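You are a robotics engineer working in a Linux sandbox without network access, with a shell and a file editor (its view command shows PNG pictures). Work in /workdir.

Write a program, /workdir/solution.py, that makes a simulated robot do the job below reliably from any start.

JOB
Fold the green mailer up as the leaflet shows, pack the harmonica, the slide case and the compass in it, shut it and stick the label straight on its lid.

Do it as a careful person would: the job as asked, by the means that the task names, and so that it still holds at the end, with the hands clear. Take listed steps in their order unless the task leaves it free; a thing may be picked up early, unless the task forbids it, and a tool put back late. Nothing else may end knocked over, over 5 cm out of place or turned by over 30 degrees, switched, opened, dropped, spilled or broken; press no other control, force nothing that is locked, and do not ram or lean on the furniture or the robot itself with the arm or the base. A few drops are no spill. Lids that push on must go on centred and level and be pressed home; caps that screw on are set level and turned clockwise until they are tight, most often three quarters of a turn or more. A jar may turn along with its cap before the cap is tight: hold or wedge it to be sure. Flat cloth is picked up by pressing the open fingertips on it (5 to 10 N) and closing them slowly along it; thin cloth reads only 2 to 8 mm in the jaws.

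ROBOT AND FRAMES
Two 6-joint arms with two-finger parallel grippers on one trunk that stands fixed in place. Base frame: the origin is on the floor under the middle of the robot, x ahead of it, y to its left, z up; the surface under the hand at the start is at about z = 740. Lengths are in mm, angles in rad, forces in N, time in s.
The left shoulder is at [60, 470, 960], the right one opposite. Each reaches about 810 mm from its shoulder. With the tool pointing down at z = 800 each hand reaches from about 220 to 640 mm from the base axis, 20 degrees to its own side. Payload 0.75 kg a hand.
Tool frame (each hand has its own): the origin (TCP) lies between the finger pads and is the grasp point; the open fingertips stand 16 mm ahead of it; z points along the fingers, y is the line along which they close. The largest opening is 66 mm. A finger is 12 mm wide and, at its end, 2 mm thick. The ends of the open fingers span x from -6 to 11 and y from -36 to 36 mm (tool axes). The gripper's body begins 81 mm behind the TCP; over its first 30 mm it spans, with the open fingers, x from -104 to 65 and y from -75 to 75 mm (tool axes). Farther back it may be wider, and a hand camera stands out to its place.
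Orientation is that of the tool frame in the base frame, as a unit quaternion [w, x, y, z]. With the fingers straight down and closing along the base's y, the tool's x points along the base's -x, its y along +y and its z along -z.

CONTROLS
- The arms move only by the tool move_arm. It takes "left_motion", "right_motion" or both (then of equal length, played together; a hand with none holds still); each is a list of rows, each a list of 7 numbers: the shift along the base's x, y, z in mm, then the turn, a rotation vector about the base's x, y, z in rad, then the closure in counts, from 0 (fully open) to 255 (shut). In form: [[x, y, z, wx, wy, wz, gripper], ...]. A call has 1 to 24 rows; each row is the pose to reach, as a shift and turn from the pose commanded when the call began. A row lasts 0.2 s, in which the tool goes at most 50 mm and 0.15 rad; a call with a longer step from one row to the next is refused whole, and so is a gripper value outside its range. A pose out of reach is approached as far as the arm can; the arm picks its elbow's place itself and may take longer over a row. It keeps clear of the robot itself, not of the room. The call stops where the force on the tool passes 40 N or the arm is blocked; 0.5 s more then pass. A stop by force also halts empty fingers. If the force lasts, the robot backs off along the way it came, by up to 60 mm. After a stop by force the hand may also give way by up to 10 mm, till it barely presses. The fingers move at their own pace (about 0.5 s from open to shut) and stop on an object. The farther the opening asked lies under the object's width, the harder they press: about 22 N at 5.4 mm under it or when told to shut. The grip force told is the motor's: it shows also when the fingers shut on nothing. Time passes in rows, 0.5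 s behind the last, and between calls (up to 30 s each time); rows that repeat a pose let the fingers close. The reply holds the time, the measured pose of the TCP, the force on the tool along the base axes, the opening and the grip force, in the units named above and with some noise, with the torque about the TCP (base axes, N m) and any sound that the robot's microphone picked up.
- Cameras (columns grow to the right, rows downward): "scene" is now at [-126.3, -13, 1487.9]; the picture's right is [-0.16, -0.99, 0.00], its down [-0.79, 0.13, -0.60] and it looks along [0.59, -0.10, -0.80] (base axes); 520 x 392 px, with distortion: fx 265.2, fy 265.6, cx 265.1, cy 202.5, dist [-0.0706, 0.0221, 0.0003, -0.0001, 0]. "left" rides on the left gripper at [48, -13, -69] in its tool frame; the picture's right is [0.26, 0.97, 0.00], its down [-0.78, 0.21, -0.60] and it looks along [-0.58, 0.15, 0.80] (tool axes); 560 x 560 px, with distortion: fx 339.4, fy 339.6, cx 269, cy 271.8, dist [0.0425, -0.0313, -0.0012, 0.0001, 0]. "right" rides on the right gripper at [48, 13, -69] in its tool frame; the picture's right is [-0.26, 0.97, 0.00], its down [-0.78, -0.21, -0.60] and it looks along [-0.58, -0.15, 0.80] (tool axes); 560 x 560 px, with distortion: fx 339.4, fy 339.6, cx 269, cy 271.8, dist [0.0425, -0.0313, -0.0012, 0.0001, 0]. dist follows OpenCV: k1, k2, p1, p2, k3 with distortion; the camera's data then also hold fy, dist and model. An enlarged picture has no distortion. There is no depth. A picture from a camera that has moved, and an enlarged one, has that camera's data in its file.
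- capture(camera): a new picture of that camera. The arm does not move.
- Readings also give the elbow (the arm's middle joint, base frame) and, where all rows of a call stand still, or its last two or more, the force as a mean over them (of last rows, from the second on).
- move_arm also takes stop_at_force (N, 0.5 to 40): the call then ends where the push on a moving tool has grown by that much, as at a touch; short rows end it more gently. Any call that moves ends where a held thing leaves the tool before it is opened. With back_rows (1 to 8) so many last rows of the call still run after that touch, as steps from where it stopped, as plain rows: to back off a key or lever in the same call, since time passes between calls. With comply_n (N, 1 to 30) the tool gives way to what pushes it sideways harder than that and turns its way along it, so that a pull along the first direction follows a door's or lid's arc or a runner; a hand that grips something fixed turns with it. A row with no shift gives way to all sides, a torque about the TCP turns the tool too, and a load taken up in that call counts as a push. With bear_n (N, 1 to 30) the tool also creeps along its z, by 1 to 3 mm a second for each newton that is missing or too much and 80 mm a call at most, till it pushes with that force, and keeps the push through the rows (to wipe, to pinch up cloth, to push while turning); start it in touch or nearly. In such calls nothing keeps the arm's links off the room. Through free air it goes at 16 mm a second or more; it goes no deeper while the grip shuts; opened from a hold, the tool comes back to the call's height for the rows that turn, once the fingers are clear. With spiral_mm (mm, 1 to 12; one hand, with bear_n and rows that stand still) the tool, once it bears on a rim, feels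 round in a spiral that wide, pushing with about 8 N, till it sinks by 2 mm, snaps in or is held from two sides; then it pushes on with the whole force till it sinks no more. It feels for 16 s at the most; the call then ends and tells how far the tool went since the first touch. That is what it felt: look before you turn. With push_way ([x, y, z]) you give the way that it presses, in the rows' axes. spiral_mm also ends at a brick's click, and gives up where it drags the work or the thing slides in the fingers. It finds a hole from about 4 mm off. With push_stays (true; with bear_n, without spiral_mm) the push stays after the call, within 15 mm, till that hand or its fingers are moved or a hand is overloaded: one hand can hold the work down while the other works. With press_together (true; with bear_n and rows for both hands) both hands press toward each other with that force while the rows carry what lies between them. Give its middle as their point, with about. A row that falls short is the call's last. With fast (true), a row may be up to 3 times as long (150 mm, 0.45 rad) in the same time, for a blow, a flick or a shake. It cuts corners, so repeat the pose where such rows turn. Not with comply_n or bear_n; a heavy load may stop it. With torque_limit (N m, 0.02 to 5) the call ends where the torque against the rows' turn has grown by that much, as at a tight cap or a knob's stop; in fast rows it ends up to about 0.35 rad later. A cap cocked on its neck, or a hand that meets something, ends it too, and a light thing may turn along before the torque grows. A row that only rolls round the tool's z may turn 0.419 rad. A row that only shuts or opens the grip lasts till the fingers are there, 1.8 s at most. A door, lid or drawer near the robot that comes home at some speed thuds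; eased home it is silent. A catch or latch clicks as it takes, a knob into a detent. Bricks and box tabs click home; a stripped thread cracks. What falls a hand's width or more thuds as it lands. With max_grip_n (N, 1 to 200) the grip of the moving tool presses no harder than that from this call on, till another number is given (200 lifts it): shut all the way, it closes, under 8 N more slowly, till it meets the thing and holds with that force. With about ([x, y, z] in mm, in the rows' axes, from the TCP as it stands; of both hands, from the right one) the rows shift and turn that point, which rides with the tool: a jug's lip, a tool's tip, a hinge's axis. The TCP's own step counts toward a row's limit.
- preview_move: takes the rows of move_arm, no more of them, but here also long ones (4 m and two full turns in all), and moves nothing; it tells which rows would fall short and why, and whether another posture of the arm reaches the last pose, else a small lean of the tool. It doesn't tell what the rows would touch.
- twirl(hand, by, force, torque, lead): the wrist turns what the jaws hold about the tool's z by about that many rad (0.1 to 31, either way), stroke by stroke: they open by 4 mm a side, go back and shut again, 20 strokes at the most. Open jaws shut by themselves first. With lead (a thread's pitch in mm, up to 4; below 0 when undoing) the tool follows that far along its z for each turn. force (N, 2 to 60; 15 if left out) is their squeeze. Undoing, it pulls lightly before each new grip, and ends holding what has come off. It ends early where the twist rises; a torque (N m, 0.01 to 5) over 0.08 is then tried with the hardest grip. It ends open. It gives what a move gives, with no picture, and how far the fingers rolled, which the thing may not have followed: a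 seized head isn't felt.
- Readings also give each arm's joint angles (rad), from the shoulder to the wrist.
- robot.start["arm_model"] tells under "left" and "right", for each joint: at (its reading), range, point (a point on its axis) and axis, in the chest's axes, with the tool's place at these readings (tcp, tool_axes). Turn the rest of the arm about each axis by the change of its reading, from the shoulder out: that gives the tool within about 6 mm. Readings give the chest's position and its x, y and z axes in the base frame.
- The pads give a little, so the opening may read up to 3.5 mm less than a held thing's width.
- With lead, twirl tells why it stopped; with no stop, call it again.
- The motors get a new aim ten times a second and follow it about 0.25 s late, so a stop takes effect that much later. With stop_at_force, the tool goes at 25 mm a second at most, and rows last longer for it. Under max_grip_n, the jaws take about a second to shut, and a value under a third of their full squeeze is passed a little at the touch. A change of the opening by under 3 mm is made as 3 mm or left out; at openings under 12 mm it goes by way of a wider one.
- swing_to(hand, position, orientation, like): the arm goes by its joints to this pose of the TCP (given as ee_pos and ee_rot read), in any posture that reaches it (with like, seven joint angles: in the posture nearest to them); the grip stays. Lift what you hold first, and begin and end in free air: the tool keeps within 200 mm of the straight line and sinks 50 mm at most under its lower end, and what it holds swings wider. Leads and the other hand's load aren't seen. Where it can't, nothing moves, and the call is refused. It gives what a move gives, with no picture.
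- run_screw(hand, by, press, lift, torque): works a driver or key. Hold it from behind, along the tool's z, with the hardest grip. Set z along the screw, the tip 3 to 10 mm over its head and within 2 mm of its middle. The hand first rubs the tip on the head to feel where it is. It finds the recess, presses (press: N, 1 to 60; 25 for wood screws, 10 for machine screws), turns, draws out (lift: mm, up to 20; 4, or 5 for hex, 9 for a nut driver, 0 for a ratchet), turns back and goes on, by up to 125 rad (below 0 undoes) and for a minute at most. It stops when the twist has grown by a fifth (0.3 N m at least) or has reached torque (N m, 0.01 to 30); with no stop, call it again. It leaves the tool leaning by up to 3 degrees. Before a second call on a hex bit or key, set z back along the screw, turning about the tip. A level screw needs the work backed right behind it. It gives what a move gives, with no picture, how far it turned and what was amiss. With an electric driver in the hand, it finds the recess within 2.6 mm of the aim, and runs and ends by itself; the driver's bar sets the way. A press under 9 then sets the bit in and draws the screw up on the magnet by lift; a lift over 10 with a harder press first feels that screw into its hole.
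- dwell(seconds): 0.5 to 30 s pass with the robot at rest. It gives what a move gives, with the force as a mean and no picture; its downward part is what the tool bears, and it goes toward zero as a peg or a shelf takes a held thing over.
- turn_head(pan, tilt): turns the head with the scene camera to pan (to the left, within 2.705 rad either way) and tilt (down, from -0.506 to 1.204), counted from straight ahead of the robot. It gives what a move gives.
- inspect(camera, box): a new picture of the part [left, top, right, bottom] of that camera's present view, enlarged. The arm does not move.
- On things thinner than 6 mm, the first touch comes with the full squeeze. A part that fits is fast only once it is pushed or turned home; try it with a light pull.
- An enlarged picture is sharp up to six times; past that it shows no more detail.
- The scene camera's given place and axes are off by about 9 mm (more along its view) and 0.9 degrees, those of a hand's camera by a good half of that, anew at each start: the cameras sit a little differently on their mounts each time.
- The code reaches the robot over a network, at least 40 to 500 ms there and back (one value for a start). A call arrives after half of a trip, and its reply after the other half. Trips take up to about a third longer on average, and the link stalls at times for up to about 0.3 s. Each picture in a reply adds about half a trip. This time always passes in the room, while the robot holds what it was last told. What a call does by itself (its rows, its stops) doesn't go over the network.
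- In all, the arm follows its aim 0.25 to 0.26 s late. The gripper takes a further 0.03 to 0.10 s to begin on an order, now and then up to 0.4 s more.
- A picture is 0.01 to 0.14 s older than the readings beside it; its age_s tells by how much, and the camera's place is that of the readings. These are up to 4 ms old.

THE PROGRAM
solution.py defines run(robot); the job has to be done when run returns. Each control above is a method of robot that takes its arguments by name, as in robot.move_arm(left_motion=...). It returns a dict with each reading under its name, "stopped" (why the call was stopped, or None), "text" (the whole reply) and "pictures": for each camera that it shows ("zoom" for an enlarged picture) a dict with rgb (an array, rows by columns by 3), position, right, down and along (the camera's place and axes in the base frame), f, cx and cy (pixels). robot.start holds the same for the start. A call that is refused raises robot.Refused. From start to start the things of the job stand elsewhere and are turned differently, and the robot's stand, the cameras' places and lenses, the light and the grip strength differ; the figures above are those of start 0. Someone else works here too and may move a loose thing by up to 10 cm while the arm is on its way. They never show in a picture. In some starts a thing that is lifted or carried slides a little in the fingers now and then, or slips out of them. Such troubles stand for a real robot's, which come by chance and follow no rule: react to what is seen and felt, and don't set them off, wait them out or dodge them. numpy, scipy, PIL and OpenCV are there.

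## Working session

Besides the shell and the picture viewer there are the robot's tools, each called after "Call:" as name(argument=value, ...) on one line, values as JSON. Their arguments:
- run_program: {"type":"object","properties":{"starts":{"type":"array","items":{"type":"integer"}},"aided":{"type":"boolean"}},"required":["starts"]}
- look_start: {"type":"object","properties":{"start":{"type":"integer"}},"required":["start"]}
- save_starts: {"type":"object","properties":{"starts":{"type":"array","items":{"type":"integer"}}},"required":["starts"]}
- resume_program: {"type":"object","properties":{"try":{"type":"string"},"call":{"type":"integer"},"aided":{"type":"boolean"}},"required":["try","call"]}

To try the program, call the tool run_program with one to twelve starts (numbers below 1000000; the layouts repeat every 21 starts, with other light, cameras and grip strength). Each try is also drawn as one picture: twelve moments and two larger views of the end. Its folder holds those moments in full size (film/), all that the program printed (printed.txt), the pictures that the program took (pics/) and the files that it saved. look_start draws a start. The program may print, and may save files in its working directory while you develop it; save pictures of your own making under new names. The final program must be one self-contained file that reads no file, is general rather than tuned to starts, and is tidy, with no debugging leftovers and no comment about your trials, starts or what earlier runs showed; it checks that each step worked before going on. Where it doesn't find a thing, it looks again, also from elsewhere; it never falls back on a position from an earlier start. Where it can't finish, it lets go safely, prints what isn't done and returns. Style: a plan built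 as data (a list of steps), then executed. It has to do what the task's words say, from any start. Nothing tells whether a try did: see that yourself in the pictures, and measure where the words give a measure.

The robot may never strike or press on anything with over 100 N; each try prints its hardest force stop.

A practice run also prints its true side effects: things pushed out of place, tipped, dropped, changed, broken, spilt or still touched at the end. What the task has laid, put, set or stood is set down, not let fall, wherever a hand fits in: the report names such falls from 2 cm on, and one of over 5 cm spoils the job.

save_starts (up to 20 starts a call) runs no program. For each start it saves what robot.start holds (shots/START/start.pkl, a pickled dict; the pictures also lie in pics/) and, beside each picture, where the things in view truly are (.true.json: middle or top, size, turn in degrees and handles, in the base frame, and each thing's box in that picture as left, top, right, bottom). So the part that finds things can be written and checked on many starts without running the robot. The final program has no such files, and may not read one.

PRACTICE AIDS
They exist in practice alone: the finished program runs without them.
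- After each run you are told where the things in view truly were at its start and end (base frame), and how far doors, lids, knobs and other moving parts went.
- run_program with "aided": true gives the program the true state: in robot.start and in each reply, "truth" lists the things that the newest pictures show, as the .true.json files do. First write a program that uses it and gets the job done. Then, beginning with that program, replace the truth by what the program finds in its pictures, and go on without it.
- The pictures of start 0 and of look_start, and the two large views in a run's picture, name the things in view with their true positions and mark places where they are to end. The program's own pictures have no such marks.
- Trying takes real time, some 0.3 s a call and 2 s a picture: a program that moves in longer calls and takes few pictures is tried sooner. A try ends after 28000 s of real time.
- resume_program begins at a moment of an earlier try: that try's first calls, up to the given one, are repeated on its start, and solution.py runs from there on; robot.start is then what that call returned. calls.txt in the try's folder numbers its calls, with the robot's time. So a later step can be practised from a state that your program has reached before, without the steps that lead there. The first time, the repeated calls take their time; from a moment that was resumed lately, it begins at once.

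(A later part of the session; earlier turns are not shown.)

Call:
run_program(starts=[28,36,39,22,19,23,25,26], aided=true)

```text
start 28: the program ran to its end; ended at 1305 s after 761 calls; force stops 0; side effects: none; picture: runs/103_start28/film.png
truly, at the start (base frame, mm): green mailer middle [357.0, -20.0, 741.0], turned -119.0 degrees; harmonica middle [600.0, -446.0, 757.0], turned -82.0 degrees; green mailer inside top [360.0, -22.0, 743.0], turned -119.0 degrees; slide case middle [429.0, -440.0, 756.0], turned -81.0 degrees; compass middle [517.0, -473.0, 756.0], turned -105.0 degrees; label middle [359.0, 285.0, 815.0], turned -89.0 degrees; green mailer front wall middle [282.0, 21.0, 741.0], turned to 0.0 degrees (shut 90.0, open 0.0); green mailer left front ear middle [340.0, 125.0, 741.0], turned to -0.0 degrees (shut 90.0, open 0.0); green mailer left outer wall middle [418.0, 92.0, 741.0], turned to -0.0 degrees (shut 90.0, open 0.0); green mailer left wall top middle [434.0, 120.0, 741.0], turned to 0.0 degrees (shut 90.0, open 0.0); green mailer back wall middle [432.0, -61.0, 741.0], turned to -0.0 degrees (shut 90.0, open 0.0); green mailer left back ear middle [488.0, 45.0, 741.0], turned to 0.0 degrees (shut 90.0, open 0.0); green mailer left inner wall middle [449.0, 148.0, 741.0], turned to 0.0 degrees (shut 90.0, open 0.0); green mailer right front ear middle [225.0, -85.0, 741.0], turned to -0.0 degrees (shut 90.0, open 0.0); green mailer right outer wall middle [295.0, -132.0, 741.0], turned to -0.0 degrees (shut 90.0, open 0.0); green mailer right back ear middle [373.0, -166.0, 741.0], turned to 0.0 degrees (shut 90.0, open 0.0)
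truly, at the end (base frame, mm): green mailer middle [404.0, 11.0, 741.0], turned -87.0 degrees; green mailer inside top [408.0, 12.0, 743.0], turned -87.0 degrees; slide case middle [388.0, 44.0, 751.0], turned -178.0 degrees; label middle [408.0, -5.0, 799.0], turned -87.0 degrees; label feeder middle [404.0, 286.0, 777.0], turned -89.0 degrees; keepsake board middle [515.0, -453.0, 744.0], turned -85.0 degrees; green mailer left wall top middle [399.0, 106.0, 800.0], turned to 80.1 degrees (shut 90.0, open 0.0); green mailer left front ear middle [367.0, 105.0, 769.0], turned to 89.5 degrees (shut 90.0, open 0.0); green mailer left outer wall middle [399.0, 110.0, 771.0], turned to 89.6 degrees (shut 90.0, open 0.0); green mailer left inner wall middle [399.0, 103.0, 772.0], turned to 99.1 degrees (shut 90.0, open 0.0); green mailer right wall top middle [409.0, -84.0, 799.0], turned to 93.6 degrees (shut 90.0, open 0.0); green mailer left lid wing middle [400.0, 96.0, 776.0], turned to 95.9 degrees (shut 90.0, open 0.0); green mailer right front ear middle [377.0, -85.0, 769.0], turned to 89.5 degrees (shut 90.0, open 0.0); green mailer left back ear middle [430.0, 108.0, 769.0], turned to 89.5 degrees (shut 90.0, open 0.0); green mailer right outer wall middle [409.0, -87.0, 771.0], turned to 89.5 degrees (shut 90.0, open 0.0); green mailer right inner wall middle [408.0, -80.0, 771.0], turned to 85.7 degrees (shut 90.0, open 0.0)
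truly, parts that move: green mailer front wall turns from 90 (shut) to 0 (open) degrees: 0 at the start, 0 to 141.4 on the way, 89.4 at the end; green mailer left front ear turns from 90 (shut) to 0 (open) degrees: -0 at the start, -13.8 to 148.6 on the way, 89.5 at the end; green mailer left outer wall turns from 90 (shut) to 0 (open) degrees: -0 at the start, -0 to 90.5 on the way, 89.6 at the end; green mailer left wall top turns from 90 (shut) to 0 (open) degrees: 0 at the start, 0 to 98.9 on the way, 80.1 at the end; green mailer back wall turns from 90 (shut) to 0 (open) degrees: -0 at the start, -0 to 137.9 on the way, 90.9 at the end; green mailer left back ear turns from 90 (shut) to 0 (open) degrees: 0 at the start, -1.2 to 155.6 on the way, 89.5 at the end; green mailer left inner wall turns from 90 (shut) to 0 (open) degrees: 0 at the start, -0.1 to 109.9 on the way, 99.1 at the end; green mailer right front ear turns from 90 (shut) to 0 (open) degrees: -0 at the start, -13.8 to 148.5 on the way, 89.5 at the end
Trouble while trying to pack the harmonica: the harmonica slipped out
ok to 18 @761 408,11,-87.2 d[-0.2  0.2  0. ] F=90/? B=90/? L=93/? T=90/? lfe=90/89 lbe=90/89 lo=90/89 lr=180/80+99 lw=95/95 rfe=93/89 rbe=89/? ro=90/? rr=180/93+-1 rw=94/?

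start 36: the program ran to its end; ended at 1105 s after 655 calls; force stops 0; side effects: none; picture: runs/103_start36/film.png
truly, at the start (base frame, mm): green mailer middle [278.0, 59.0, 741.0], turned -77.0 degrees; harmonica middle [364.0, -354.0, 757.0], turned 82.0 degrees; green mailer inside top [282.0, 60.0, 743.0], turned -77.0 degrees; slide case middle [527.0, -406.0, 756.0], turned 83.0 degrees; compass middle [452.0, -351.0, 756.0], turned 59.0 degrees; label middle [365.0, 407.0, 815.0], turned -98.0 degrees; green mailer back wall middle [362.0, 78.0, 741.0], turned to -0.0 degrees (shut 90.0, open 0.0); green mailer right back ear middle [387.0, -39.0, 741.0], turned to 0.0 degrees (shut 90.0, open 0.0); green mailer lid middle [443.0, 96.0, 741.0], turned to -0.0 degrees (shut 90.0, open 0.0); green mailer right outer wall middle [306.0, -65.0, 741.0], turned to -0.0 degrees (shut 90.0, open 0.0); green mailer right lid wing middle [468.0, -9.0, 741.0], turned to 0.0 degrees (shut 90.0, open 0.0); green mailer right wall top middle [313.0, -97.0, 741.0], turned to 0.0 degrees (shut 90.0, open 0.0); green mailer left back ear middle [334.0, 194.0, 741.0], turned to 0.0 degrees (shut 90.0, open 0.0); keepsake board middle [448.0, -370.0, 744.0], turned 79.0 degrees; green mailer front wall middle [195.0, 40.0, 741.0], turned to 0.0 degrees (shut 90.0, open 0.0); green mailer left outer wall middle [250.0, 183.0, 741.0], turned to -0.0 degrees (shut 90.0, open 0.0)
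truly, at the end (base frame, mm): green mailer middle [403.0, 14.0, 741.0], turned -87.0 degrees; green mailer inside top [407.0, 15.0, 743.0], turned -87.0 degrees; label middle [406.0, -4.0, 799.0], turned -88.0 degrees; label feeder middle [410.0, 401.0, 777.0], turned -98.0 degrees; keepsake board middle [443.0, -369.0, 744.0], turned 79.0 degrees; green mailer left wall top middle [399.0, 110.0, 800.0], turned to 79.7 degrees (shut 90.0, open 0.0); green mailer left front ear middle [367.0, 108.0, 769.0], turned to 89.5 degrees (shut 90.0, open 0.0); green mailer left outer wall middle [399.0, 113.0, 771.0], turned to 89.6 degrees (shut 90.0, open 0.0); green mailer left inner wall middle [399.0, 106.0, 772.0], turned to 99.5 degrees (shut 90.0, open 0.0); green mailer left lid wing middle [400.0, 99.0, 776.0], turned to 95.8 degrees (shut 90.0, open 0.0); green mailer right wall top middle [408.0, -81.0, 799.0], turned to 93.6 degrees (shut 90.0, open 0.0); green mailer left back ear middle [430.0, 111.0, 769.0], turned to 89.5 degrees (shut 90.0, open 0.0); green mailer right front ear middle [376.0, -82.0, 769.0], turned to 89.5 degrees (shut 90.0, open 0.0); green mailer right outer wall middle [408.0, -84.0, 771.0], turned to 89.5 degrees (shut 90.0, open 0.0); green mailer right inner wall middle [408.0, -77.0, 771.0], turned to 85.7 degrees (shut 90.0, open 0.0); green mailer right lid wing middle [408.0, -72.0, 776.0], turned to 91.8 degrees (shut 90.0, open 0.0)
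truly, parts that move: green mailer back wall turns from 90 (shut) to 0 (open) degrees: -0 at the start, -0 to 137.9 on the way, 91 at the end; green mailer right back ear turns from 90 (shut) to 0 (open) degrees: 0 at the start, -4.9 to 151.4 on the way, 89.5 at the end; green mailer lid turns from 90 (shut) to 0 (open) degrees: -0 at the start, -3.7 to 91.5 on the way, 91.5 at the end; green mailer right outer wall turns from 90 (shut) to 0 (open) degrees: -0 at the start, -0 to 92 on the way, 89.5 at the end; green mailer right lid wing turns from 90 (shut) to 0 (open) degrees: 0 at the start, -0.4 to 154.2 on the way, 91.8 at the end; green mailer right wall top turns from 90 (shut) to 0 (open) degrees: 0 at the start, 0 to 99.1 on the way, 93.6 at the end; green mailer left back ear turns from 90 (shut) to 0 (open) degrees: 0 at the start, -1.2 to 152.1 on the way, 89.5 at the end; green mailer front wall turns from 90 (shut) to 0 (open) degrees: 0 at the start, 0 to 142.5 on the way, 89.4 at the end
ok to 18 @655 407,13,-87.5 d[ 1.1 -0.2 -0.4] F=90/? B=90/? L=93/? T=90/? lfe=90/89 lbe=90/89 lo=90/89 lr=180/79+99 lw=97/95 rfe=94/89 rbe=90/? ro=90/? rr=180/93+-1 rw=93/?

start 39: the program ran to its end; ended at 1200 s after 720 calls; force stops 0; side effects: none; picture: runs/103_start39/film.png
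truly, at the start (base frame, mm): green mailer middle [341.0, 34.0, 741.0], turned -56.0 degrees; harmonica middle [383.0, -520.0, 757.0], turned 172.0 degrees; green mailer inside top [344.0, 36.0, 743.0], turned -56.0 degrees; slide case middle [436.0, -357.0, 756.0], turned 173.0 degrees; compass middle [380.0, -432.0, 756.0], turned 149.0 degrees; label middle [363.0, 324.0, 815.0], turned -82.0 degrees; green mailer back wall middle [412.0, 82.0, 741.0], turned to -0.0 degrees (shut 90.0, open 0.0); green mailer front wall middle [270.0, -14.0, 741.0], turned to 0.0 degrees (shut 90.0, open 0.0); green mailer right outer wall middle [412.0, -72.0, 741.0], turned to -0.0 degrees (shut 90.0, open 0.0); green mailer right back ear middle [478.0, -18.0, 741.0], turned to 0.0 degrees (shut 90.0, open 0.0); green mailer right front ear middle [338.0, -113.0, 741.0], turned to -0.0 degrees (shut 90.0, open 0.0); green mailer left outer wall middle [269.0, 139.0, 741.0], turned to -0.0 degrees (shut 90.0, open 0.0); green mailer right wall top middle [430.0, -98.0, 741.0], turned to 0.0 degrees (shut 90.0, open 0.0); green mailer left back ear middle [343.0, 180.0, 741.0], turned to 0.0 degrees (shut 90.0, open 0.0); green mailer lid middle [481.0, 129.0, 741.0], turned to -0.0 degrees (shut 90.0, open 0.0); green mailer left front ear middle [204.0, 86.0, 741.0], turned to -0.0 degrees (shut 90.0, open 0.0)
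truly, at the end (base frame, mm): green mailer middle [395.0, 5.0, 741.0], turned -87.0 degrees; label middle [398.0, -11.0, 799.0], turned -87.0 degrees; label feeder middle [408.0, 330.0, 777.0], turned -82.0 degrees; keepsake board middle [400.0, -436.0, 744.0], turned 169.0 degrees; green mailer left wall top middle [390.0, 100.0, 800.0], turned to 80.3 degrees (shut 90.0, open 0.0); green mailer left front ear middle [358.0, 98.0, 769.0], turned to 89.5 degrees (shut 90.0, open 0.0); green mailer left outer wall middle [390.0, 103.0, 771.0], turned to 89.6 degrees (shut 90.0, open 0.0); green mailer left inner wall middle [390.0, 96.0, 772.0], turned to 98.9 degrees (shut 90.0, open 0.0); green mailer left lid wing middle [391.0, 90.0, 776.0], turned to 95.8 degrees (shut 90.0, open 0.0); green mailer right wall top middle [400.0, -90.0, 799.0], turned to 93.2 degrees (shut 90.0, open 0.0); green mailer left back ear middle [421.0, 102.0, 769.0], turned to 89.5 degrees (shut 90.0, open 0.0); green mailer right outer wall middle [400.0, -93.0, 771.0], turned to 89.5 degrees (shut 90.0, open 0.0); green mailer right inner wall middle [400.0, -86.0, 771.0], turned to 86.0 degrees (shut 90.0, open 0.0); green mailer right lid wing middle [400.0, -81.0, 776.0], turned to 90.8 degrees (shut 90.0, open 0.0)
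truly, parts that move: green mailer back wall turns from 90 (shut) to 0 (open) degrees: -0 at the start, -0 to 138.3 on the way, 91 at the end; green mailer front wall turns from 90 (shut) to 0 (open) degrees: 0 at the start, 0 to 142.1 on the way, 89.4 at the end; green mailer right outer wall turns from 90 (shut) to 0 (open) degrees: -0 at the start, -0 to 92.1 on the way, 89.5 at the end; green mailer right back ear turns from 90 (shut) to 0 (open) degrees: 0 at the start, -5.3 to 150.2 on the way, 89.5 at the end; green mailer right front ear turns from 90 (shut) to 0 (open) degrees: -0 at the start, -15.7 to 146.2 on the way, 89.5 at the end; green mailer left outer wall turns from 90 (shut) to 0 (open) degrees: -0 at the start, -0 to 90.5 on the way, 89.6 at the end; green mailer right wall top turns from 90 (shut) to 0 (open) degrees: 0 at the start, 0 to 98.9 on the way, 93.2 at the end; green mailer left back ear turns from 90 (shut) to 0 (open) degrees: 0 at the start, -1.2 to 152.8 on the way, 89.5 at the end
ok to 18 @720 398,11,-86.1 d[0.3 0.3 0.1] F=90/? B=90/? L=93/? T=90/? lfe=90/89 lbe=90/89 lo=90/89 lr=180/80+98 lw=97/95 rfe=90/89 rbe=92/? ro=90/? rr=180/93+-1 rw=92/?

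start 22: the program ran to its end; ended at 1319 s after 687 calls; force stops 0; side effects: none; picture: runs/103_start22/film.png
truly, at the start (base frame, mm): green mailer middle [341.0, -29.0, 741.0], turned -77.0 degrees; harmonica middle [454.0, -462.0, 757.0], turned -168.0 degrees; green mailer inside top [345.0, -28.0, 743.0], turned -77.0 degrees; slide case middle [447.0, -291.0, 756.0], turned -167.0 degrees; compass middle [421.0, -381.0, 756.0], turned 169.0 degrees; label middle [363.0, 381.0, 815.0], turned -98.0 degrees; green mailer left outer wall middle [311.0, 95.0, 741.0], turned to -0.0 degrees (shut 90.0, open 0.0); green mailer left back ear middle [395.0, 107.0, 741.0], turned to 0.0 degrees (shut 90.0, open 0.0); green mailer back wall middle [424.0, -9.0, 741.0], turned to -0.0 degrees (shut 90.0, open 0.0); green mailer left wall top middle [304.0, 127.0, 741.0], turned to 0.0 degrees (shut 90.0, open 0.0); green mailer left front ear middle [231.0, 68.0, 741.0], turned to -0.0 degrees (shut 90.0, open 0.0); green mailer front wall middle [258.0, -48.0, 741.0], turned to 0.0 degrees (shut 90.0, open 0.0); green mailer left inner wall middle [297.0, 158.0, 741.0], turned to 0.0 degrees (shut 90.0, open 0.0); green mailer left lid wing middle [482.0, 116.0, 741.0], turned to 0.0 degrees (shut 90.0, open 0.0); green mailer lid middle [506.0, 11.0, 741.0], turned to -0.0 degrees (shut 90.0, open 0.0); keepsake board middle [441.0, -378.0, 744.0], turned -171.0 degrees
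truly, at the end (base frame, mm): green mailer middle [401.0, 24.0, 741.0], turned -84.0 degrees; green mailer inside top [405.0, 24.0, 743.0], turned -84.0 degrees; slide case middle [386.0, 60.0, 751.0], turned 93.0 degrees; compass middle [389.0, -23.0, 751.0], turned -99.0 degrees; label middle [408.0, 10.0, 800.0], turned -84.0 degrees; label feeder middle [407.0, 375.0, 777.0], turned -98.0 degrees; keepsake board middle [441.0, -378.0, 744.0], turned -171.0 degrees; green mailer left wall top middle [391.0, 118.0, 800.0], turned to 80.0 degrees (shut 90.0, open 0.0); green mailer left front ear middle [359.0, 115.0, 769.0], turned to 89.5 degrees (shut 90.0, open 0.0); green mailer left outer wall middle [390.0, 121.0, 771.0], turned to 89.6 degrees (shut 90.0, open 0.0); green mailer left inner wall middle [391.0, 114.0, 772.0], turned to 99.2 degrees (shut 90.0, open 0.0); green mailer left lid wing middle [392.0, 108.0, 776.0], turned to 94.9 degrees (shut 90.0, open 0.0); green mailer left back ear middle [422.0, 121.0, 769.0], turned to 89.5 degrees (shut 90.0, open 0.0); green mailer right wall top middle [411.0, -71.0, 799.0], turned to 93.6 degrees (shut 90.0, open 0.0); green mailer right front ear middle [379.0, -74.0, 769.0], turned to 89.5 degrees (shut 90.0, open 0.0); green mailer right outer wall middle [411.0, -74.0, 771.0], turned to 89.5 degrees (shut 90.0, open 0.0)
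truly, parts that move: green mailer left outer wall turns from 90 (shut) to 0 (open) degrees: -0 at the start, -0 to 90.5 on the way, 89.6 at the end; green mailer left back ear turns from 90 (shut) to 0 (open) degrees: 0 at the start, -1.2 to 154.5 on the way, 89.5 at the end; green mailer back wall turns from 90 (shut) to 0 (open) degrees: -0 at the start, -0 to 138 on the way, 91 at the end; green mailer left wall top turns from 90 (shut) to 0 (open) degrees: 0 at the start, 0 to 98.2 on the way, 80 at the end; green mailer left front ear turns from 90 (shut) to 0 (open) degrees: -0 at the start, -16.2 to 150.7 on the way, 89.5 at the end; green mailer front wall turns from 90 (shut) to 0 (open) degrees: 0 at the start, 0 to 142.2 on the way, 89.4 at the end; green mailer left inner wall turns from 90 (shut) to 0 (open) degrees: 0 at the start, 0 to 109.1 on the way, 99.2 at the end; green mailer left lid wing turns from 90 (shut) to 0 (open) degrees: 0 at the start, 0 to 159.2 on the way, 94.9 at the end
ok to 18 @687 399,21,-84.0 d[-0.6 -0.4 -0. ] F=90/? B=90/? L=93/? T=90/? lfe=90/89 lbe=90/89 lo=90/89 lr=180/80+99 lw=96/94 rfe=85/89 rbe=93/? ro=90/? rr=180/93+-1 rw=93/?

start 19: the program ran to its end; ended at 1170 s after 691 calls; force stops 0; side effects: none; picture: runs/103_start19/film.png
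truly, at the start (base frame, mm): green mailer middle [315.0, 78.0, 741.0], turned -51.0 degrees; harmonica middle [491.0, -302.0, 757.0], turned -5.0 degrees; green mailer inside top [318.0, 81.0, 743.0], turned -51.0 degrees; slide case middle [448.0, -468.0, 756.0], turned -4.0 degrees; compass middle [500.0, -389.0, 756.0], turned -28.0 degrees; label middle [339.0, 392.0, 815.0], turned -100.0 degrees; green mailer right outer wall middle [394.0, -21.0, 741.0], turned to -0.0 degrees (shut 90.0, open 0.0); green mailer front wall middle [248.0, 25.0, 741.0], turned to 0.0 degrees (shut 90.0, open 0.0); green mailer right front ear middle [324.0, -68.0, 741.0], turned to -0.0 degrees (shut 90.0, open 0.0); green mailer right wall top middle [415.0, -47.0, 741.0], turned to 0.0 degrees (shut 90.0, open 0.0); green mailer back wall middle [382.0, 132.0, 741.0], turned to -0.0 degrees (shut 90.0, open 0.0); green mailer right back ear middle [455.0, 37.0, 741.0], turned to 0.0 degrees (shut 90.0, open 0.0); green mailer right inner wall middle [434.0, -71.0, 741.0], turned to 0.0 degrees (shut 90.0, open 0.0); green mailer lid middle [447.0, 184.0, 741.0], turned to -0.0 degrees (shut 90.0, open 0.0); green mailer right lid wing middle [515.0, 100.0, 741.0], turned to 0.0 degrees (shut 90.0, open 0.0); green mailer left outer wall middle [235.0, 178.0, 741.0], turned to -0.0 degrees (shut 90.0, open 0.0)
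truly, at the end (base frame, mm): green mailer middle [397.0, 8.0, 741.0], turned -89.0 degrees; green mailer inside top [401.0, 8.0, 743.0], turned -89.0 degrees; label middle [401.0, -8.0, 799.0], turned -90.0 degrees; label feeder middle [383.0, 384.0, 777.0], turned -100.0 degrees; keepsake board middle [480.0, -386.0, 744.0], turned -8.0 degrees; green mailer left wall top middle [396.0, 103.0, 800.0], turned to 79.8 degrees (shut 90.0, open 0.0); green mailer left front ear middle [364.0, 103.0, 769.0], turned to 89.5 degrees (shut 90.0, open 0.0); green mailer left outer wall middle [396.0, 106.0, 771.0], turned to 89.6 degrees (shut 90.0, open 0.0); green mailer right wall top middle [398.0, -87.0, 799.0], turned to 93.8 degrees (shut 90.0, open 0.0); green mailer left inner wall middle [396.0, 99.0, 772.0], turned to 99.3 degrees (shut 90.0, open 0.0); green mailer left lid wing middle [396.0, 93.0, 776.0], turned to 94.4 degrees (shut 90.0, open 0.0); green mailer right front ear middle [366.0, -88.0, 769.0], turned to 89.5 degrees (shut 90.0, open 0.0); green mailer left back ear middle [427.0, 103.0, 769.0], turned to 89.5 degrees (shut 90.0, open 0.0); green mailer right outer wall middle [398.0, -91.0, 771.0], turned to 89.5 degrees (shut 90.0, open 0.0); green mailer right inner wall middle [398.0, -83.0, 771.0], turned to 85.5 degrees (shut 90.0, open 0.0); green mailer right lid wing middle [399.0, -77.0, 776.0], turned to 94.7 degrees (shut 90.0, open 0.0)
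truly, parts that move: green mailer right outer wall turns from 90 (shut) to 0 (open) degrees: -0 at the start, -0 to 92 on the way, 89.5 at the end; green mailer front wall turns from 90 (shut) to 0 (open) degrees: 0 at the start, 0 to 143.5 on the way, 89.4 at the end; green mailer right front ear turns from 90 (shut) to 0 (open) degrees: -0 at the start, -20 to 147 on the way, 89.5 at the end; green mailer right wall top turns from 90 (shut) to 0 (open) degrees: 0 at the start, 0 to 98.7 on the way, 93.8 at the end; green mailer back wall turns from 90 (shut) to 0 (open) degrees: -0 at the start, -0 to 137.7 on the way, 90.9 at the end; green mailer right back ear turns from 90 (shut) to 0 (open) degrees: 0 at the start, -2.9 to 152.4 on the way, 89.5 at the end; green mailer right inner wall turns from 90 (shut) to 0 (open) degrees: 0 at the start, 0 to 104.7 on the way, 85.5 at the end; green mailer lid turns from 90 (shut) to 0 (open) degrees: -0 at the start, -3.6 to 91.5 on the way, 91.5 at the end
ok to 18 @691 409,8,-88.9 d[ 0.3 -0.2 -0.3] F=90/? B=90/? L=93/? T=90/? lfe=90/89 lbe=90/89 lo=90/89 lr=180/79+99 lw=96/94 rfe=96/89 rbe=94/? ro=90/? rr=180/93+-1 rw=95/?

start 23: the program ran to its end; ended at 1341 s after 685 calls; force stops 0; side effects: none; picture: runs/103_start23/film.png
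truly, at the start (base frame, mm): green mailer middle [337.0, -54.0, 741.0], turned -115.0 degrees; harmonica middle [458.0, -452.0, 757.0], turned -136.0 degrees; green mailer inside top [340.0, -55.0, 743.0], turned -115.0 degrees; slide case middle [362.0, -311.0, 756.0], turned -135.0 degrees; compass middle [387.0, -401.0, 756.0], turned -159.0 degrees; label middle [402.0, 387.0, 815.0], turned -112.0 degrees; green mailer front wall middle [260.0, -17.0, 741.0], turned to 0.0 degrees (shut 90.0, open 0.0); green mailer left front ear middle [311.0, 91.0, 741.0], turned to -0.0 degrees (shut 90.0, open 0.0); green mailer left outer wall middle [391.0, 62.0, 741.0], turned to -0.0 degrees (shut 90.0, open 0.0); green mailer right back ear middle [362.0, -198.0, 741.0], turned to 0.0 degrees (shut 90.0, open 0.0); green mailer right inner wall middle [255.0, -227.0, 741.0], turned to 0.0 degrees (shut 90.0, open 0.0); green mailer right wall top middle [269.0, -198.0, 741.0], turned to 0.0 degrees (shut 90.0, open 0.0); green mailer left wall top middle [405.0, 91.0, 741.0], turned to 0.0 degrees (shut 90.0, open 0.0); green mailer right outer wall middle [283.0, -169.0, 741.0], turned to -0.0 degrees (shut 90.0, open 0.0); green mailer right lid wing middle [445.0, -224.0, 741.0], turned to 0.0 degrees (shut 90.0, open 0.0); green mailer back wall middle [414.0, -90.0, 741.0], turned to -0.0 degrees (shut 90.0, open 0.0)
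truly, at the end (base frame, mm): green mailer middle [406.0, 13.0, 741.0], turned -88.0 degrees; green mailer inside top [410.0, 13.0, 743.0], turned -88.0 degrees; label middle [410.0, -4.0, 799.0], turned -88.0 degrees; label feeder middle [444.0, 370.0, 777.0], turned -112.0 degrees; keepsake board middle [402.0, -388.0, 744.0], turned -139.0 degrees; green mailer left wall top middle [403.0, 108.0, 800.0], turned to 80.6 degrees (shut 90.0, open 0.0); green mailer left front ear middle [371.0, 106.0, 769.0], turned to 89.5 degrees (shut 90.0, open 0.0); green mailer left outer wall middle [402.0, 111.0, 771.0], turned to 89.6 degrees (shut 90.0, open 0.0); green mailer left inner wall middle [403.0, 104.0, 772.0], turned to 98.6 degrees (shut 90.0, open 0.0); green mailer left lid wing middle [404.0, 97.0, 776.0], turned to 96.6 degrees (shut 90.0, open 0.0); green mailer right wall top middle [409.0, -83.0, 799.0], turned to 93.5 degrees (shut 90.0, open 0.0); green mailer left back ear middle [434.0, 109.0, 769.0], turned to 89.5 degrees (shut 90.0, open 0.0); green mailer right front ear middle [377.0, -84.0, 769.0], turned to 89.5 degrees (shut 90.0, open 0.0); green mailer right outer wall middle [409.0, -86.0, 771.0], turned to 89.5 degrees (shut 90.0, open 0.0); green mailer right inner wall middle [409.0, -79.0, 771.0], turned to 85.8 degrees (shut 90.0, open 0.0); green mailer right lid wing middle [410.0, -73.0, 776.0], turned to 94.7 degrees (shut 90.0, open 0.0)
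truly, parts that move: green mailer front wall turns from 90 (shut) to 0 (open) degrees: 0 at the start, 0 to 143.6 on the way, 89.4 at the end; green mailer left front ear turns from 90 (shut) to 0 (open) degrees: -0 at the start, -20.2 to 151.5 on the way, 89.5 at the end; green mailer left outer wall turns from 90 (shut) to 0 (open) degrees: -0 at the start, -0 to 90.5 on the way, 89.6 at the end; green mailer right back ear turns from 90 (shut) to 0 (open) degrees: 0 at the start, -4.3 to 150.2 on the way, 89.5 at the end; green mailer right inner wall turns from 90 (shut) to 0 (open) degrees: 0 at the start, 0 to 107.1 on the way, 85.8 at the end; green mailer right wall top turns from 90 (shut) to 0 (open) degrees: 0 at the start, 0 to 98.2 on the way, 93.5 at the end; green mailer left wall top turns from 90 (shut) to 0 (open) degrees: 0 at the start, -0.1 to 98.1 on the way, 80.6 at the end; green mailer right outer wall turns from 90 (shut) to 0 (open) degrees: -0 at the start, -0 to 93.2 on the way, 89.5 at the end
ok to 18 @685 408,14,-87.5 d[-0.6  0.2  0.1] F=90/? B=90/? L=93/? T=90/? lfe=90/89 lbe=90/89 lo=90/89 lr=180/80+98 lw=98/96 rfe=93/89 rbe=91/? ro=90/? rr=180/93+-1 rw=95/?

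start 25: the program ran to its end; ended at 1400 s after 655 calls; force stops 0; side effects: none; picture: runs/103_start25/film.png
truly, at the start (base frame, mm): green mailer middle [333.0, 53.0, 741.0], turned -67.0 degrees; harmonica middle [443.0, -455.0, 757.0], turned 157.0 degrees; green mailer inside top [337.0, 54.0, 743.0], turned -67.0 degrees; slide case middle [535.0, -311.0, 756.0], turned 158.0 degrees; compass middle [462.0, -370.0, 756.0], turned 134.0 degrees; label middle [338.0, 380.0, 815.0], turned -100.0 degrees; green mailer back wall middle [412.0, 86.0, 741.0], turned to -0.0 degrees (shut 90.0, open 0.0); green mailer left outer wall middle [284.0, 170.0, 741.0], turned to -0.0 degrees (shut 90.0, open 0.0); green mailer left back ear middle [365.0, 196.0, 741.0], turned to 0.0 degrees (shut 90.0, open 0.0); green mailer front wall middle [255.0, 20.0, 741.0], turned to 0.0 degrees (shut 90.0, open 0.0); green mailer left wall top middle [272.0, 200.0, 741.0], turned to 0.0 degrees (shut 90.0, open 0.0); green mailer left front ear middle [210.0, 131.0, 741.0], turned to -0.0 degrees (shut 90.0, open 0.0); green mailer lid middle [490.0, 118.0, 741.0], turned to -0.0 degrees (shut 90.0, open 0.0); keepsake board middle [480.0, -379.0, 744.0], turned 154.0 degrees; green mailer right outer wall middle [382.0, -65.0, 741.0], turned to -0.0 degrees (shut 90.0, open 0.0); green mailer left inner wall middle [260.0, 230.0, 741.0], turned to 0.0 degrees (shut 90.0, open 0.0)
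truly, at the end (base frame, mm): green mailer middle [389.0, 22.0, 741.0], turned -83.0 degrees; label middle [394.0, 7.0, 799.0], turned -83.0 degrees; label feeder middle [383.0, 373.0, 777.0], turned -100.0 degrees; keepsake board middle [480.0, -379.0, 744.0], turned 154.0 degrees; green mailer left wall top middle [378.0, 117.0, 800.0], turned to 80.4 degrees (shut 90.0, open 0.0); green mailer left outer wall middle [378.0, 120.0, 771.0], turned to 89.6 degrees (shut 90.0, open 0.0); green mailer left front ear middle [347.0, 113.0, 769.0], turned to 89.5 degrees (shut 90.0, open 0.0); green mailer left inner wall middle [379.0, 113.0, 772.0], turned to 98.8 degrees (shut 90.0, open 0.0); green mailer left lid wing middle [380.0, 106.0, 776.0], turned to 96.7 degrees (shut 90.0, open 0.0); green mailer left back ear middle [409.0, 120.0, 769.0], turned to 89.5 degrees (shut 90.0, open 0.0); green mailer right wall top middle [400.0, -72.0, 799.0], turned to 93.6 degrees (shut 90.0, open 0.0); green mailer right front ear middle [369.0, -76.0, 769.0], turned to 89.5 degrees (shut 90.0, open 0.0); green mailer right outer wall middle [401.0, -76.0, 771.0], turned to 89.5 degrees (shut 90.0, open 0.0)
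truly, parts that move: green mailer back wall turns from 90 (shut) to 0 (open) degrees: -0 at the start, -0 to 139 on the way, 90.9 at the end; green mailer left outer wall turns from 90 (shut) to 0 (open) degrees: -0 at the start, -0 to 90.5 on the way, 89.6 at the end; green mailer left back ear turns from 90 (shut) to 0 (open) degrees: 0 at the start, -1.2 to 152.7 on the way, 89.5 at the end; green mailer front wall turns from 90 (shut) to 0 (open) degrees: 0 at the start, 0 to 142.4 on the way, 89.4 at the end; green mailer left wall top turns from 90 (shut) to 0 (open) degrees: 0 at the start, -0.1 to 98 on the way, 80.4 at the end; green mailer left front ear turns from 90 (shut) to 0 (open) degrees: -0 at the start, -16.8 to 151.6 on the way, 89.5 at the end; green mailer lid turns from 90 (shut) to 0 (open) degrees: -0 at the start, -3 to 91.5 on the way, 91.5 at the end; green mailer right outer wall turns from 90 (shut) to 0 (open) degrees: -0 at the start, -0 to 94.1 on the way, 89.5 at the end
ok to 18 @655 390,25,-83.0 d[ 0.5  0.2 -0.4] F=90/? B=90/? L=94/? T=90/? lfe=90/89 lbe=90/89 lo=90/89 lr=180/80+98 lw=96/96 rfe=93/89 rbe=90/? ro=90/? rr=180/93+-1 rw=93/?

start 26: the program ran to its end; ended at 695 s after 393 calls; force stops 0; side effects: none; picture: runs/103_start26/film.png
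truly, at the start (base frame, mm): green mailer middle [340.0, -68.0, 741.0], turned -117.0 degrees; harmonica middle [285.0, -373.0, 757.0], turned 53.0 degrees; green mailer inside top [344.0, -70.0, 743.0], turned -117.0 degrees; slide case middle [402.0, -498.0, 756.0], turned 54.0 degrees; compass middle [363.0, -412.0, 756.0], turned 30.0 degrees; label middle [343.0, 278.0, 815.0], turned -92.0 degrees; green mailer front wall middle [265.0, -29.0, 741.0], turned to 0.0 degrees (shut 90.0, open 0.0); green mailer left front ear middle [321.0, 77.0, 741.0], turned to -0.0 degrees (shut 90.0, open 0.0); keepsake board middle [350.0, -428.0, 744.0], turned 50.0 degrees; green mailer left outer wall middle [399.0, 45.0, 741.0], turned to -0.0 degrees (shut 90.0, open 0.0); green mailer right front ear middle [210.0, -135.0, 741.0], turned to -0.0 degrees (shut 90.0, open 0.0); green mailer left wall top middle [414.0, 74.0, 741.0], turned to 0.0 degrees (shut 90.0, open 0.0); green mailer back wall middle [416.0, -108.0, 741.0], turned to -0.0 degrees (shut 90.0, open 0.0); green mailer right outer wall middle [281.0, -181.0, 741.0], turned to -0.0 degrees (shut 90.0, open 0.0); green mailer left inner wall middle [429.0, 102.0, 741.0], turned to 0.0 degrees (shut 90.0, open 0.0); green mailer left back ear middle [470.0, -1.0, 741.0], turned to 0.0 degrees (shut 90.0, open 0.0)
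truly, at the end (base frame, mm): green mailer middle [378.0, -42.0, 741.0], turned -87.0 degrees; harmonica middle [285.0, -373.0, 757.0], turned 53.0 degrees; green mailer inside top [382.0, -42.0, 743.0], turned -87.0 degrees; slide case middle [402.0, -498.0, 756.0], turned 54.0 degrees; compass middle [363.0, -412.0, 756.0], turned 30.0 degrees; label middle [343.0, 278.0, 815.0], turned -92.0 degrees; keepsake board middle [350.0, -428.0, 744.0], turned 50.0 degrees; label feeder middle [388.0, 277.0, 777.0], turned -92.0 degrees; green mailer right inner wall middle [385.0, -193.0, 818.0], turned to 13.7 degrees (shut 90.0, open 0.0); green mailer right wall top middle [384.0, -179.0, 789.0], turned to 1.3 degrees (shut 90.0, open 0.0); green mailer right lid wing middle [458.0, -147.0, 854.0], turned to 0.1 degrees (shut 90.0, open 0.0); green mailer right outer wall middle [383.0, -159.0, 764.0], turned to 50.8 degrees (shut 90.0, open 0.0); green mailer right front ear middle [348.0, -139.0, 771.0], turned to 88.5 degrees (shut 90.0, open 0.0); green mailer left inner wall middle [369.0, 149.0, 742.0], turned to -0.0 degrees (shut 90.0, open 0.0); green mailer right back ear middle [419.0, -135.0, 773.0], turned to 90.8 degrees (shut 90.0, open 0.0); green mailer left wall top middle [371.0, 117.0, 742.0], turned to 0.2 degrees (shut 90.0, open 0.0)
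truly, parts that move: green mailer front wall turns from 90 (shut) to 0 (open) degrees: 0 at the start, 0 to 142 on the way, 84.9 at the end; green mailer left front ear turns from 90 (shut) to 0 (open) degrees: -0 at the start, -15.1 to 151.4 on the way, 73.2 at the end; green mailer left outer wall turns from 90 (shut) to 0 (open) degrees: -0 at the start, -0 to 0.4 on the way, 0.4 at the end; green mailer right front ear turns from 90 (shut) to 0 (open) degrees: -0 at the start, -15.1 to 148.4 on the way, 88.5 at the end; green mailer left wall top turns from 90 (shut) to 0 (open) degrees: 0 at the start, -0.1 to 0.3 on the way, 0.2 at the end; green mailer back wall turns from 90 (shut) to 0 (open) degrees: -0 at the start, -0 to 138.2 on the way, 80.7 at the end; green mailer right outer wall turns from 90 (shut) to 0 (open) degrees: -0 at the start, -0 to 92.6 on the way, 50.8 at the end; green mailer left inner wall turns from 90 (shut) to 0 (open) degrees: 0 at the start, 0 to 0 on the way, -0 at the end
Trouble while trying to lock the right side wall: the front and back walls do not stand upright
Trouble while trying to lock the right side wall: the front and back walls do not stand upright
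Trouble while trying to lock the right side wall: the front and back walls do not stand upright
FAILED 7 lock the right side wall @301 383,-45,-87.6 d[ 0.5 -0.5 -0.3] F=85/? B=78/? lfe=91/? lbe=93/? rfe=89/88 rbe=93/90 ro=49/50 rr=18/1+13
```

```bash
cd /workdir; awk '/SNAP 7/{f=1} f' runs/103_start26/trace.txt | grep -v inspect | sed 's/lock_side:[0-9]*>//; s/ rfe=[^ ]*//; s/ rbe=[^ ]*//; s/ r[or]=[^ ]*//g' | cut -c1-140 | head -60
```

```text
301 SNAP 7 lock the right side wall
302 LOOK 390,-70,-90.6 d[-0.4 -1.  -0.3] F=78/77 B=66/? lfe=91/? lbe=93/? lr=0/-1+0 
306 LOOK 390,-70,-90.6 d[-0.5 -0.9 -0.3] F=78/77 B=65/68 lfe=91/90 lbe=93/93 
307 575 stand_walls:1569  |l [-71   4  76] e[ 0.8 -0.2  0.3] f[-4 -5  4] w66/0 
308 578 stand_walls:1571  |l [-72   0  62] e[ 0.7 -3.   2.5] f[ 1  1 15] w45/0 
309 PEEK stroke F=85 lfe=87 B=81 lbe=93 x=386 y=-66 yaw=-90
310 580 stand_walls:1572  |l [-72   2  72] e[ 0.1 -2.  -4.3] f[-3 -3  2] w66/0 
311 584 stand_walls:1571  |l [-73   0  61] e[ 0.1 -3.2  0.8] f[-1  0 13] w46/0 
312 PEEK stroke F=91 lfe=86 B=92 lbe=92 x=386 y=-66 yaw=-90
313 586 stand_walls:1572  |l [-72   4  72] e[-0.1  0.1 -3.8] f[-3 -3  3] w66/0 
314 LOOK 390,-69,-90.6 d[-0.1 -0.8 -0.3] F=85/85 B=78/80 lfe=91/85 lbe=93/93 
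315 588 stand_walls:1575  |l [-71  10  72] e[-0.1  0.7  0.4] f[-2 -4  4] w66/0 
316 591 stand_walls:1576  |l [-72  -2  65] e[-1.4  0.3  1.7] f[6 6 2] w66/0 
317 PEEK back F=84 lfe=85 B=92 lbe=91 lw=-3 x=386 y=-66 yaw=-90
318 593 stand_walls:1577  |l [-73  -3  62] e[-1.7 -1.3  0.9] f[-1 -1 13] w66/0 
319 595 stand_walls:1578  |l [-72   2  61] e[ 1.2 -2.3  2.2] f[-2 -4 19] w55/1 
320 PEEK home F=92 lfe=85 B=91 lbe=98 x=385 y=-66 yaw=-90
321 597 stand_walls:1581  |l [-72   3  62] e[ 0.3 -1.5  2.7] f[ 7  5 23] w59/0 
322 LOOK 390,-70,-90.2 d[ 1.2 -1.   0.1] F=91/91 B=86/88 lfe=91/86 lbe=93/98 
323 598 stand_walls:1581  |l [-72   3  62] e[ 0.2 -1.4  3.2] f[ 4  4 25] w62/0 
324 LOOK 390,-70,-90.4 d[ 1.  -1.  -0.1] F=89/89 B=85/87 lfe=91/87 lbe=93/97 
325 601 let_go:1986  |l [-70   5  64] e[2.3 1.  5. ] f[ 1  0 -2] w63/0 
326 603 let_go:1987  |l [-137   -5  121] e[-0.3 -0.7 -4.6] f[ 3  6 -5] w63/0 
331 LOOK 387,-61,-90.4 d[ 0.3 -0.4 -0. ] F=85/? B=78/? lfe=91/? lbe=93/? lr=0/-1+0 
332 LOOK 387,-61,-90.3 d[ 0.2 -0.3 -0. ] F=85/? B=78/? lfe=91/? lbe=93/? lr=0/-1+0 
337 LOOK 387,-61,-90.3 d[ 0.4 -0.3 -0. ] F=85/84 B=79/80 lfe=91/77 lbe=93/75 
338 618 stand_walls:1569  |l [-72   5  76] e[-0.2  0.5 -0. ] f[-2 -4  4] w66/0 
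339 621 stand_walls:1571  |l [-74   0  60] e[-1.2 -3.1  0.2] f[ 0  0 12] w46/0 
340 PEEK stroke F=91 lfe=75 B=92 lbe=76 x=382 y=-58 yaw=-90
341 623 stand_walls:1572  |l [-72   4  72] e[ 0.1 -0.5 -4.3] f[-3 -3  3] w66/0 
342 627 stand_walls:1571  |l [-74   0  60] e[-1.1 -3.1  0.3] f[-1  1 12] w46/0 
343 PEEK stroke F=91 lfe=73 B=92 lbe=78 x=382 y=-58 yaw=-90
344 629 stand_walls:1572  |l [-72   3  72] e[-0.1 -0.8 -4.4] f[-4 -3  2] w66/0 
345 LOOK 387,-61,-90.4 d[ 0.6 -0.3 -0. ] F=85/84 B=78/80 lfe=91/73 lbe=93/79 
346 631 stand_walls:1575  |l [-71  10  72] e[-0.4  0.4 -0. ] f[-3 -5  3] w66/0 
347 634 stand_walls:1576  |l [-73  -2  65] e[-2.   0.   1.4] f[6 6 3] w66/0 
348 PEEK back F=84 lfe=73 B=92 lbe=78 lw=-3 x=382 y=-58 yaw=-90
349 636 stand_walls:1577  |l [-74  -3  62] e[-2.  -1.3  0.6] f[-2 -2 14] w66/0 
350 638 stand_walls:1578  |l [-72   2  61] e[ 0.6 -1.9  1.8] f[-4 -5 18] w56/0 
351 PEEK home F=92 lfe=74 B=90 lbe=84 x=381 y=-58 yaw=-90
352 640 stand_walls:1581  |l [-73   3  62] e[-0.1 -1.   2.4] f[ 5  2 23] w59/0 
353 LOOK 387,-61,-90.3 d[ 1.7 -0.3 -0. ] F=91/91 B=86/88 lfe=91/74 lbe=93/84 
354 641 stand_walls:1581  |l [-73   3  62] e[-0.5 -1.4  2.8] f[ 5  5 25] w62/0 
355 LOOK 387,-61,-90.2 d[ 1.7 -0.4  0.1] F=89/89 B=85/86 lfe=91/75 lbe=93/83 
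356 644 let_go:1986  |l [-71   5  64] e[1.5 0.9 4.6] f[-1 -1 -2] w63/0 
357 646 let_go:1987  |l [-139   -5  121] e[-1.5 -1.5 -4.8] f[ 3  4 -5] w63/0 
362 LOOK 385,-53,-88.9 d[0.8 0.2 0.4] F=85/? B=78/? lfe=91/? lbe=93/? lr=0/-1+0 
363 LOOK 385,-53,-89.0 d[0.8 0.2 0.3] F=85/? B=78/? lfe=91/? lbe=93/? lr=0/-1+0 
368 LOOK 385,-53,-89.0 d[1.  0.3 0.3] F=85/84 B=78/80 lfe=91/73 lbe=93/75 
369 661 stand_walls:1569  |l [-72   4  77] e[ 0.5 -0.4  1.3] f[-3 -4  4] w66/0 
370 665 stand_walls:1571  |l [-74   0  60] e[-1.  -3.1  0.2] f[ 1  0 11] w46/0 
371 PEEK stroke F=89 lfe=71 B=92 lbe=75 x=380 y=-51 yaw=-89
372 667 stand_walls:1572  |l [-74   3  70] e[-1.6 -1.3 -5.7] f[-3 -3  2] w66/0 
373 670 stand_walls:1571  |l [-74   0  60] e[-0.8 -2.8  0. ] f[ 1 -1 13] w46/0 
374 PEEK stroke F=90 lfe=72 B=92 lbe=77 x=380 y=-51 yaw=-89
375 673 stand_walls:1572  |l [-74   4  70] e[-1.7 -0.2 -5.7] f[-2 -3  1] w66/0 
376 LOOK 385,-54,-89.2 d[0.8 0.2 0.1] F=85/84 B=78/80 lfe=91/73 lbe=93/79 
377 674 stand_walls:1575  |l [-70  10  72] e[0.5 0.8 0.6] f[-3 -4  5] w66/0 
378 677 stand_walls:1576  |l [-72  -2  65] e[-1.8  0.2  1.5] f[6 6 1] w66/0 
379 PEEK back F=84 lfe=73 B=92 lbe=77 lw=-3 x=380 y=-51 yaw=-89
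```

```bash
cd /workdir && for r in runs/103_start*; do echo $r; awk '/SNAP 7/{f=1} /SNAP 8/{exit} f' $r/trace.txt | grep -E "PEEK (stroke|back|home|on|level)" | sed -e 's/PEEK//; s/ r[fb]e=[0-9]*//g; s/ yaw.*//' | cut -c1-70 | head -6; done; awk '/SNAP 12/{f=1} /SNAP 13/{exit} f' runs/103_start28/trace.txt | grep -v inspect | cut -c1-200 | sed 's/F=90.*//'
```

```text
runs/103_start19
312  stroke F=84 B=77 lbe=88 lfe=86 x=374 y=21
315  stroke F=90 B=84 lbe=88 lfe=85 x=374 y=21
320  back F=85 B=92 lbe=88 lfe=85 x=374 y=21
323  home F=92 B=91 lbe=92 lfe=84 x=373 y=21
328  on ears F=90 B=87 lbe=91 lfe=85 x=373 y=21
338  level ro=89 rt=98 ri=23 lbe=91 lfe=85 x=373 y=21
runs/103_start22
298  stroke lbe=91 B=78 lfe=87 F=84 x=377 y=37
301  stroke lbe=92 B=88 lfe=86 F=87 x=377 y=37
306  back lbe=91 B=92 lfe=84 F=85 x=378 y=37
309  home lbe=94 B=89 lfe=83 F=90 x=377 y=36
312  on ears lbe=93 B=89 lfe=83 F=89 x=377 y=36
322  level lbe=92 lfe=83 ri=25 rt=98 ro=89 x=377 y=37
runs/103_start23
294  stroke F=83 lfe=88 B=77 lbe=92 x=406 y=12
297  stroke F=87 lfe=87 B=85 lbe=92 x=406 y=12
302  back F=85 lfe=87 B=92 lbe=93 x=406 y=12
305  home F=91 lfe=86 B=91 lbe=98 x=405 y=12
308  on ears F=89 lfe=87 B=89 lbe=97 x=405 y=12
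319  level lfe=87 ri=25 rt=98 ro=88 lbe=96 x=405 y=12
runs/103_start25
282  stroke B=79 lbe=92 F=84 lfe=88 x=393 y=9
285  stroke B=90 lbe=90 F=88 lfe=87 x=393 y=8
290  back B=92 lbe=92 F=85 lfe=87 lw=-3 x=393 y=9
293  home B=90 lbe=94 F=90 lfe=85 x=392 y=8
296  on ears B=89 lbe=93 F=89 lfe=85 x=392 y=8
307  level lbe=92 lfe=85 ro=88 ri=28 rt=96 x=391 y=9
runs/103_start26
309  stroke F=85 lfe=87 B=81 lbe=93 x=386 y=-66
312  stroke F=91 lfe=86 B=92 lbe=92 x=386 y=-66
317  back F=84 lfe=85 B=92 lbe=91 lw=-3 x=386 y=-66
320  home F=92 lfe=85 B=91 lbe=98 x=385 y=-66
340  stroke F=91 lfe=75 B=92 lbe=76 x=382 y=-58
343  stroke F=91 lfe=73 B=92 lbe=78 x=382 y=-58
runs/103_start28
323  stroke F=84 lfe=84 B=79 lbe=92 x=394 y=-61
326  stroke F=90 lfe=82 B=92 lbe=92 x=394 y=-61
331  back F=84 lfe=81 B=92 lbe=92 lw=-3 x=394 y=-60
334  home F=91 lfe=81 B=91 lbe=97 x=393 y=-61
337  on ears F=90 lfe=81 B=88 lbe=96 x=393 y=-61
348  level lfe=81 lbe=96 ro=89 ri=26 rt=92 x=392 y=-60
runs/103_start36
279  stroke B=79 lbe=91 F=84 lfe=88 x=393 y=15
282  stroke B=87 lbe=91 F=88 lfe=87 x=393 y=16
287  back B=92 lbe=93 F=85 lfe=86 x=393 y=16
290  home B=91 lbe=97 F=91 lfe=86 x=392 y=16
293  on ears B=89 lbe=97 F=89 lfe=87 x=392 y=16
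304  level ro=90 rt=99 lbe=95 ri=23 lfe=87 x=392 y=16
runs/103_start39
309  stroke B=76 F=84 lbe=91 lfe=86 x=392 y=-6
312  stroke B=83 F=88 lbe=91 lfe=86 x=392 y=-6
317  back B=92 F=85 lbe=90 lfe=85 x=392 y=-6
320  home B=90 F=91 lbe=94 lfe=85 x=392 y=-6
323  on ears B=89 F=90 lbe=93 lfe=85 x=392 y=-6
334  level ro=90 rt=98 lbe=92 lfe=85 ri=26 x=392 y=-6
529 SNAP 12 pack the harmonica
530 LOOK 369,-28,-89.1 d[ 5.9 -0.3  0.1] 
534 LOOK 367,-28,-90.0 d[ 3.6 -0.3 -0.8] 
535 954 pack:1767>make_room:1286>slide_mailer:1252>press_on:1188  |r [-1 -9 12] e[-1.  -0.1 -0.3] f[ 7 -4  2] w66/0 
536 956 pack:1767>make_room:1286>slide_mailer:1252>press_on:1189  |r [ 0 -6  4] e[-0.4 -0.2  0. ] f[-9  5 20] w66/1 
537 LOOK 369,-28,-88.9 d[ 6.2 -0.2  0.4] 
538 961 pack:1767>make_room:1286>slide_mailer:1261  |r [107  28   4] e[4.7 0.1 0.3] f[-8  1  8] w66/1 
539 963 pack:1767>make_room:1286>slide_mailer:1265>lift_off:1195  |r [ -2 -50 133] e[-2.   0.8 -1.5] f[ 0  0 -4] w66/0 
543 LOOK 406,-125,-86.5 d[ 2.2 -0.5 -0.3] 
548 974 pack:1768>pick:1716  |r [338 179  37] e[-0.3 -1.  -2.5] f[0 2 2] w66/0 
549 capture pack:1768>pick:1717>hand_picture:1003 
549 NOTE harmonica Block(pose=array([ 606.6, -450.9,    1.7]), size=(100, 27, 18), base=8) Block(pose=array([ 604.6, -441.4,    1.7]), size=(100, 27, 18), base=8)
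550 976 pack:1768>pick:1723  |r [328 177  11] e[-0.7 -1.5 -2.6] f[0 2 2] w66/0 
551 980 pack:1768>pick:1724  |r [327 176   8] e[-0.9 -2.8 -5.6] f[ 1 -1  5] w27/12 
552 982 pack:1768>pick:1728  |r [327 181  93] e[ -1.5   2.2 -30.8] f[1 0 0] w0/0 stopped in row 6 (right hand): the held thing left the tool
555 985 pack:1768>pick:1728  |l [-562  -94  259] e[-1.1 -2.  -1.4] f[ 0  0 -1] w0/25 |r [327 180 125] e[-1.7  1.3  1.3] f[ 0 -1 -3] w0/0 
560 LOOK 407,-124,-86.2 d[ 2.6 -0.4  0. ] 
561 992 let_go:1986  |r [  1 -31 123] e[ 0.7 -1.3 -1.4] f[ 2 -1 -1] w0/0 
562 994 let_go:1987  |r [ -1 -64 224] e[-1.   0.6 -0.9] f[-1  1 -4] w0/1 
565 LOOK 406,-125,-86.4 d[ 2.3 -0.5 -0.2] 
569 1003 pack:1764>lies_in_mailer:1752  |r [  0 -24 131] e[-0.1  1.2  1. ] f[0 0 1] w66/0 
570 capture pack:1764>lies_in_mailer:1753>hand_picture:1003 
570 NOTE harmonica green 1.0
574 LOOK 406,-125,-86.5 d[ 2.3 -0.4 -0.2] 
579 1014 pack:1768>pick:1716  |r [335 180  38] e[ 0.2 -1.9 -2.1] f[0 2 1] w66/0 
580 capture pack:1768>pick:1717>hand_picture:1003 
580 NOTE harmonica Block(pose=array([ 608.9, -447.6,    1.7]), size=(100, 27, 18), base=8) Block(pose=array([ 606.9, -438.1,    1.7]), size=(100, 27, 18), base=8)
581 1017 pack:1768>pick:1723  |r [324 179  12] e[-1.  -1.5 -2.3] f[0 2 2] w66/0 
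582 1020 pack:1768>pick:1724  |r [324 178   8] e[-1.1 -2.4 -6. ] f[1 6 6] w27/12 
583 1022 pack:1768>pick:1728  |r [324 182 124] e[-1.2  1.1  0.3] f[ 1  0 -3] w27/12 
588 LOOK 407,-125,-86.1 d[ 2.5 -0.5  0.1] 
589 capture pack:1771>offset_in_hand:1741>hand_picture:1003 
589 NOTE in hand 0.53807294 5.0 2.0
590 1031 pack:1772  |r [-5 24 29] e[-0.2  0.1 -0.1] f[ 4 -3  2] w26/11 
591 1032 pack:1775  |r [-6 31 17] e[-1.1  0.1  1. ] f[ 5 -4  4] w27/12 
592 1034 pack:1776>release:1734  |r [-6 31 17] e[-1.1  0.4  1. ] f[-2  1 -1] w35/0 
593 1036 pack:1776>release:1736  |r [ -4 -25 109] e[ 0.8 -1.4 -1.9] f[-5  5 -3] w35/0 
597 1041 pack:1778>lies_in_mailer:1752  |r [  0 -24 131] e[-0.4  1.3  1.3] f[-1  0 -2] w66/0 
598 capture pack:1778>lies_in_mailer:1753>hand_picture:1003 
598 NOTE harmonica green 0.5324609
598 END 12 pack the harmonica True 407,-125,-86.1 d[ 2.5 -0.5  0.1] 
```

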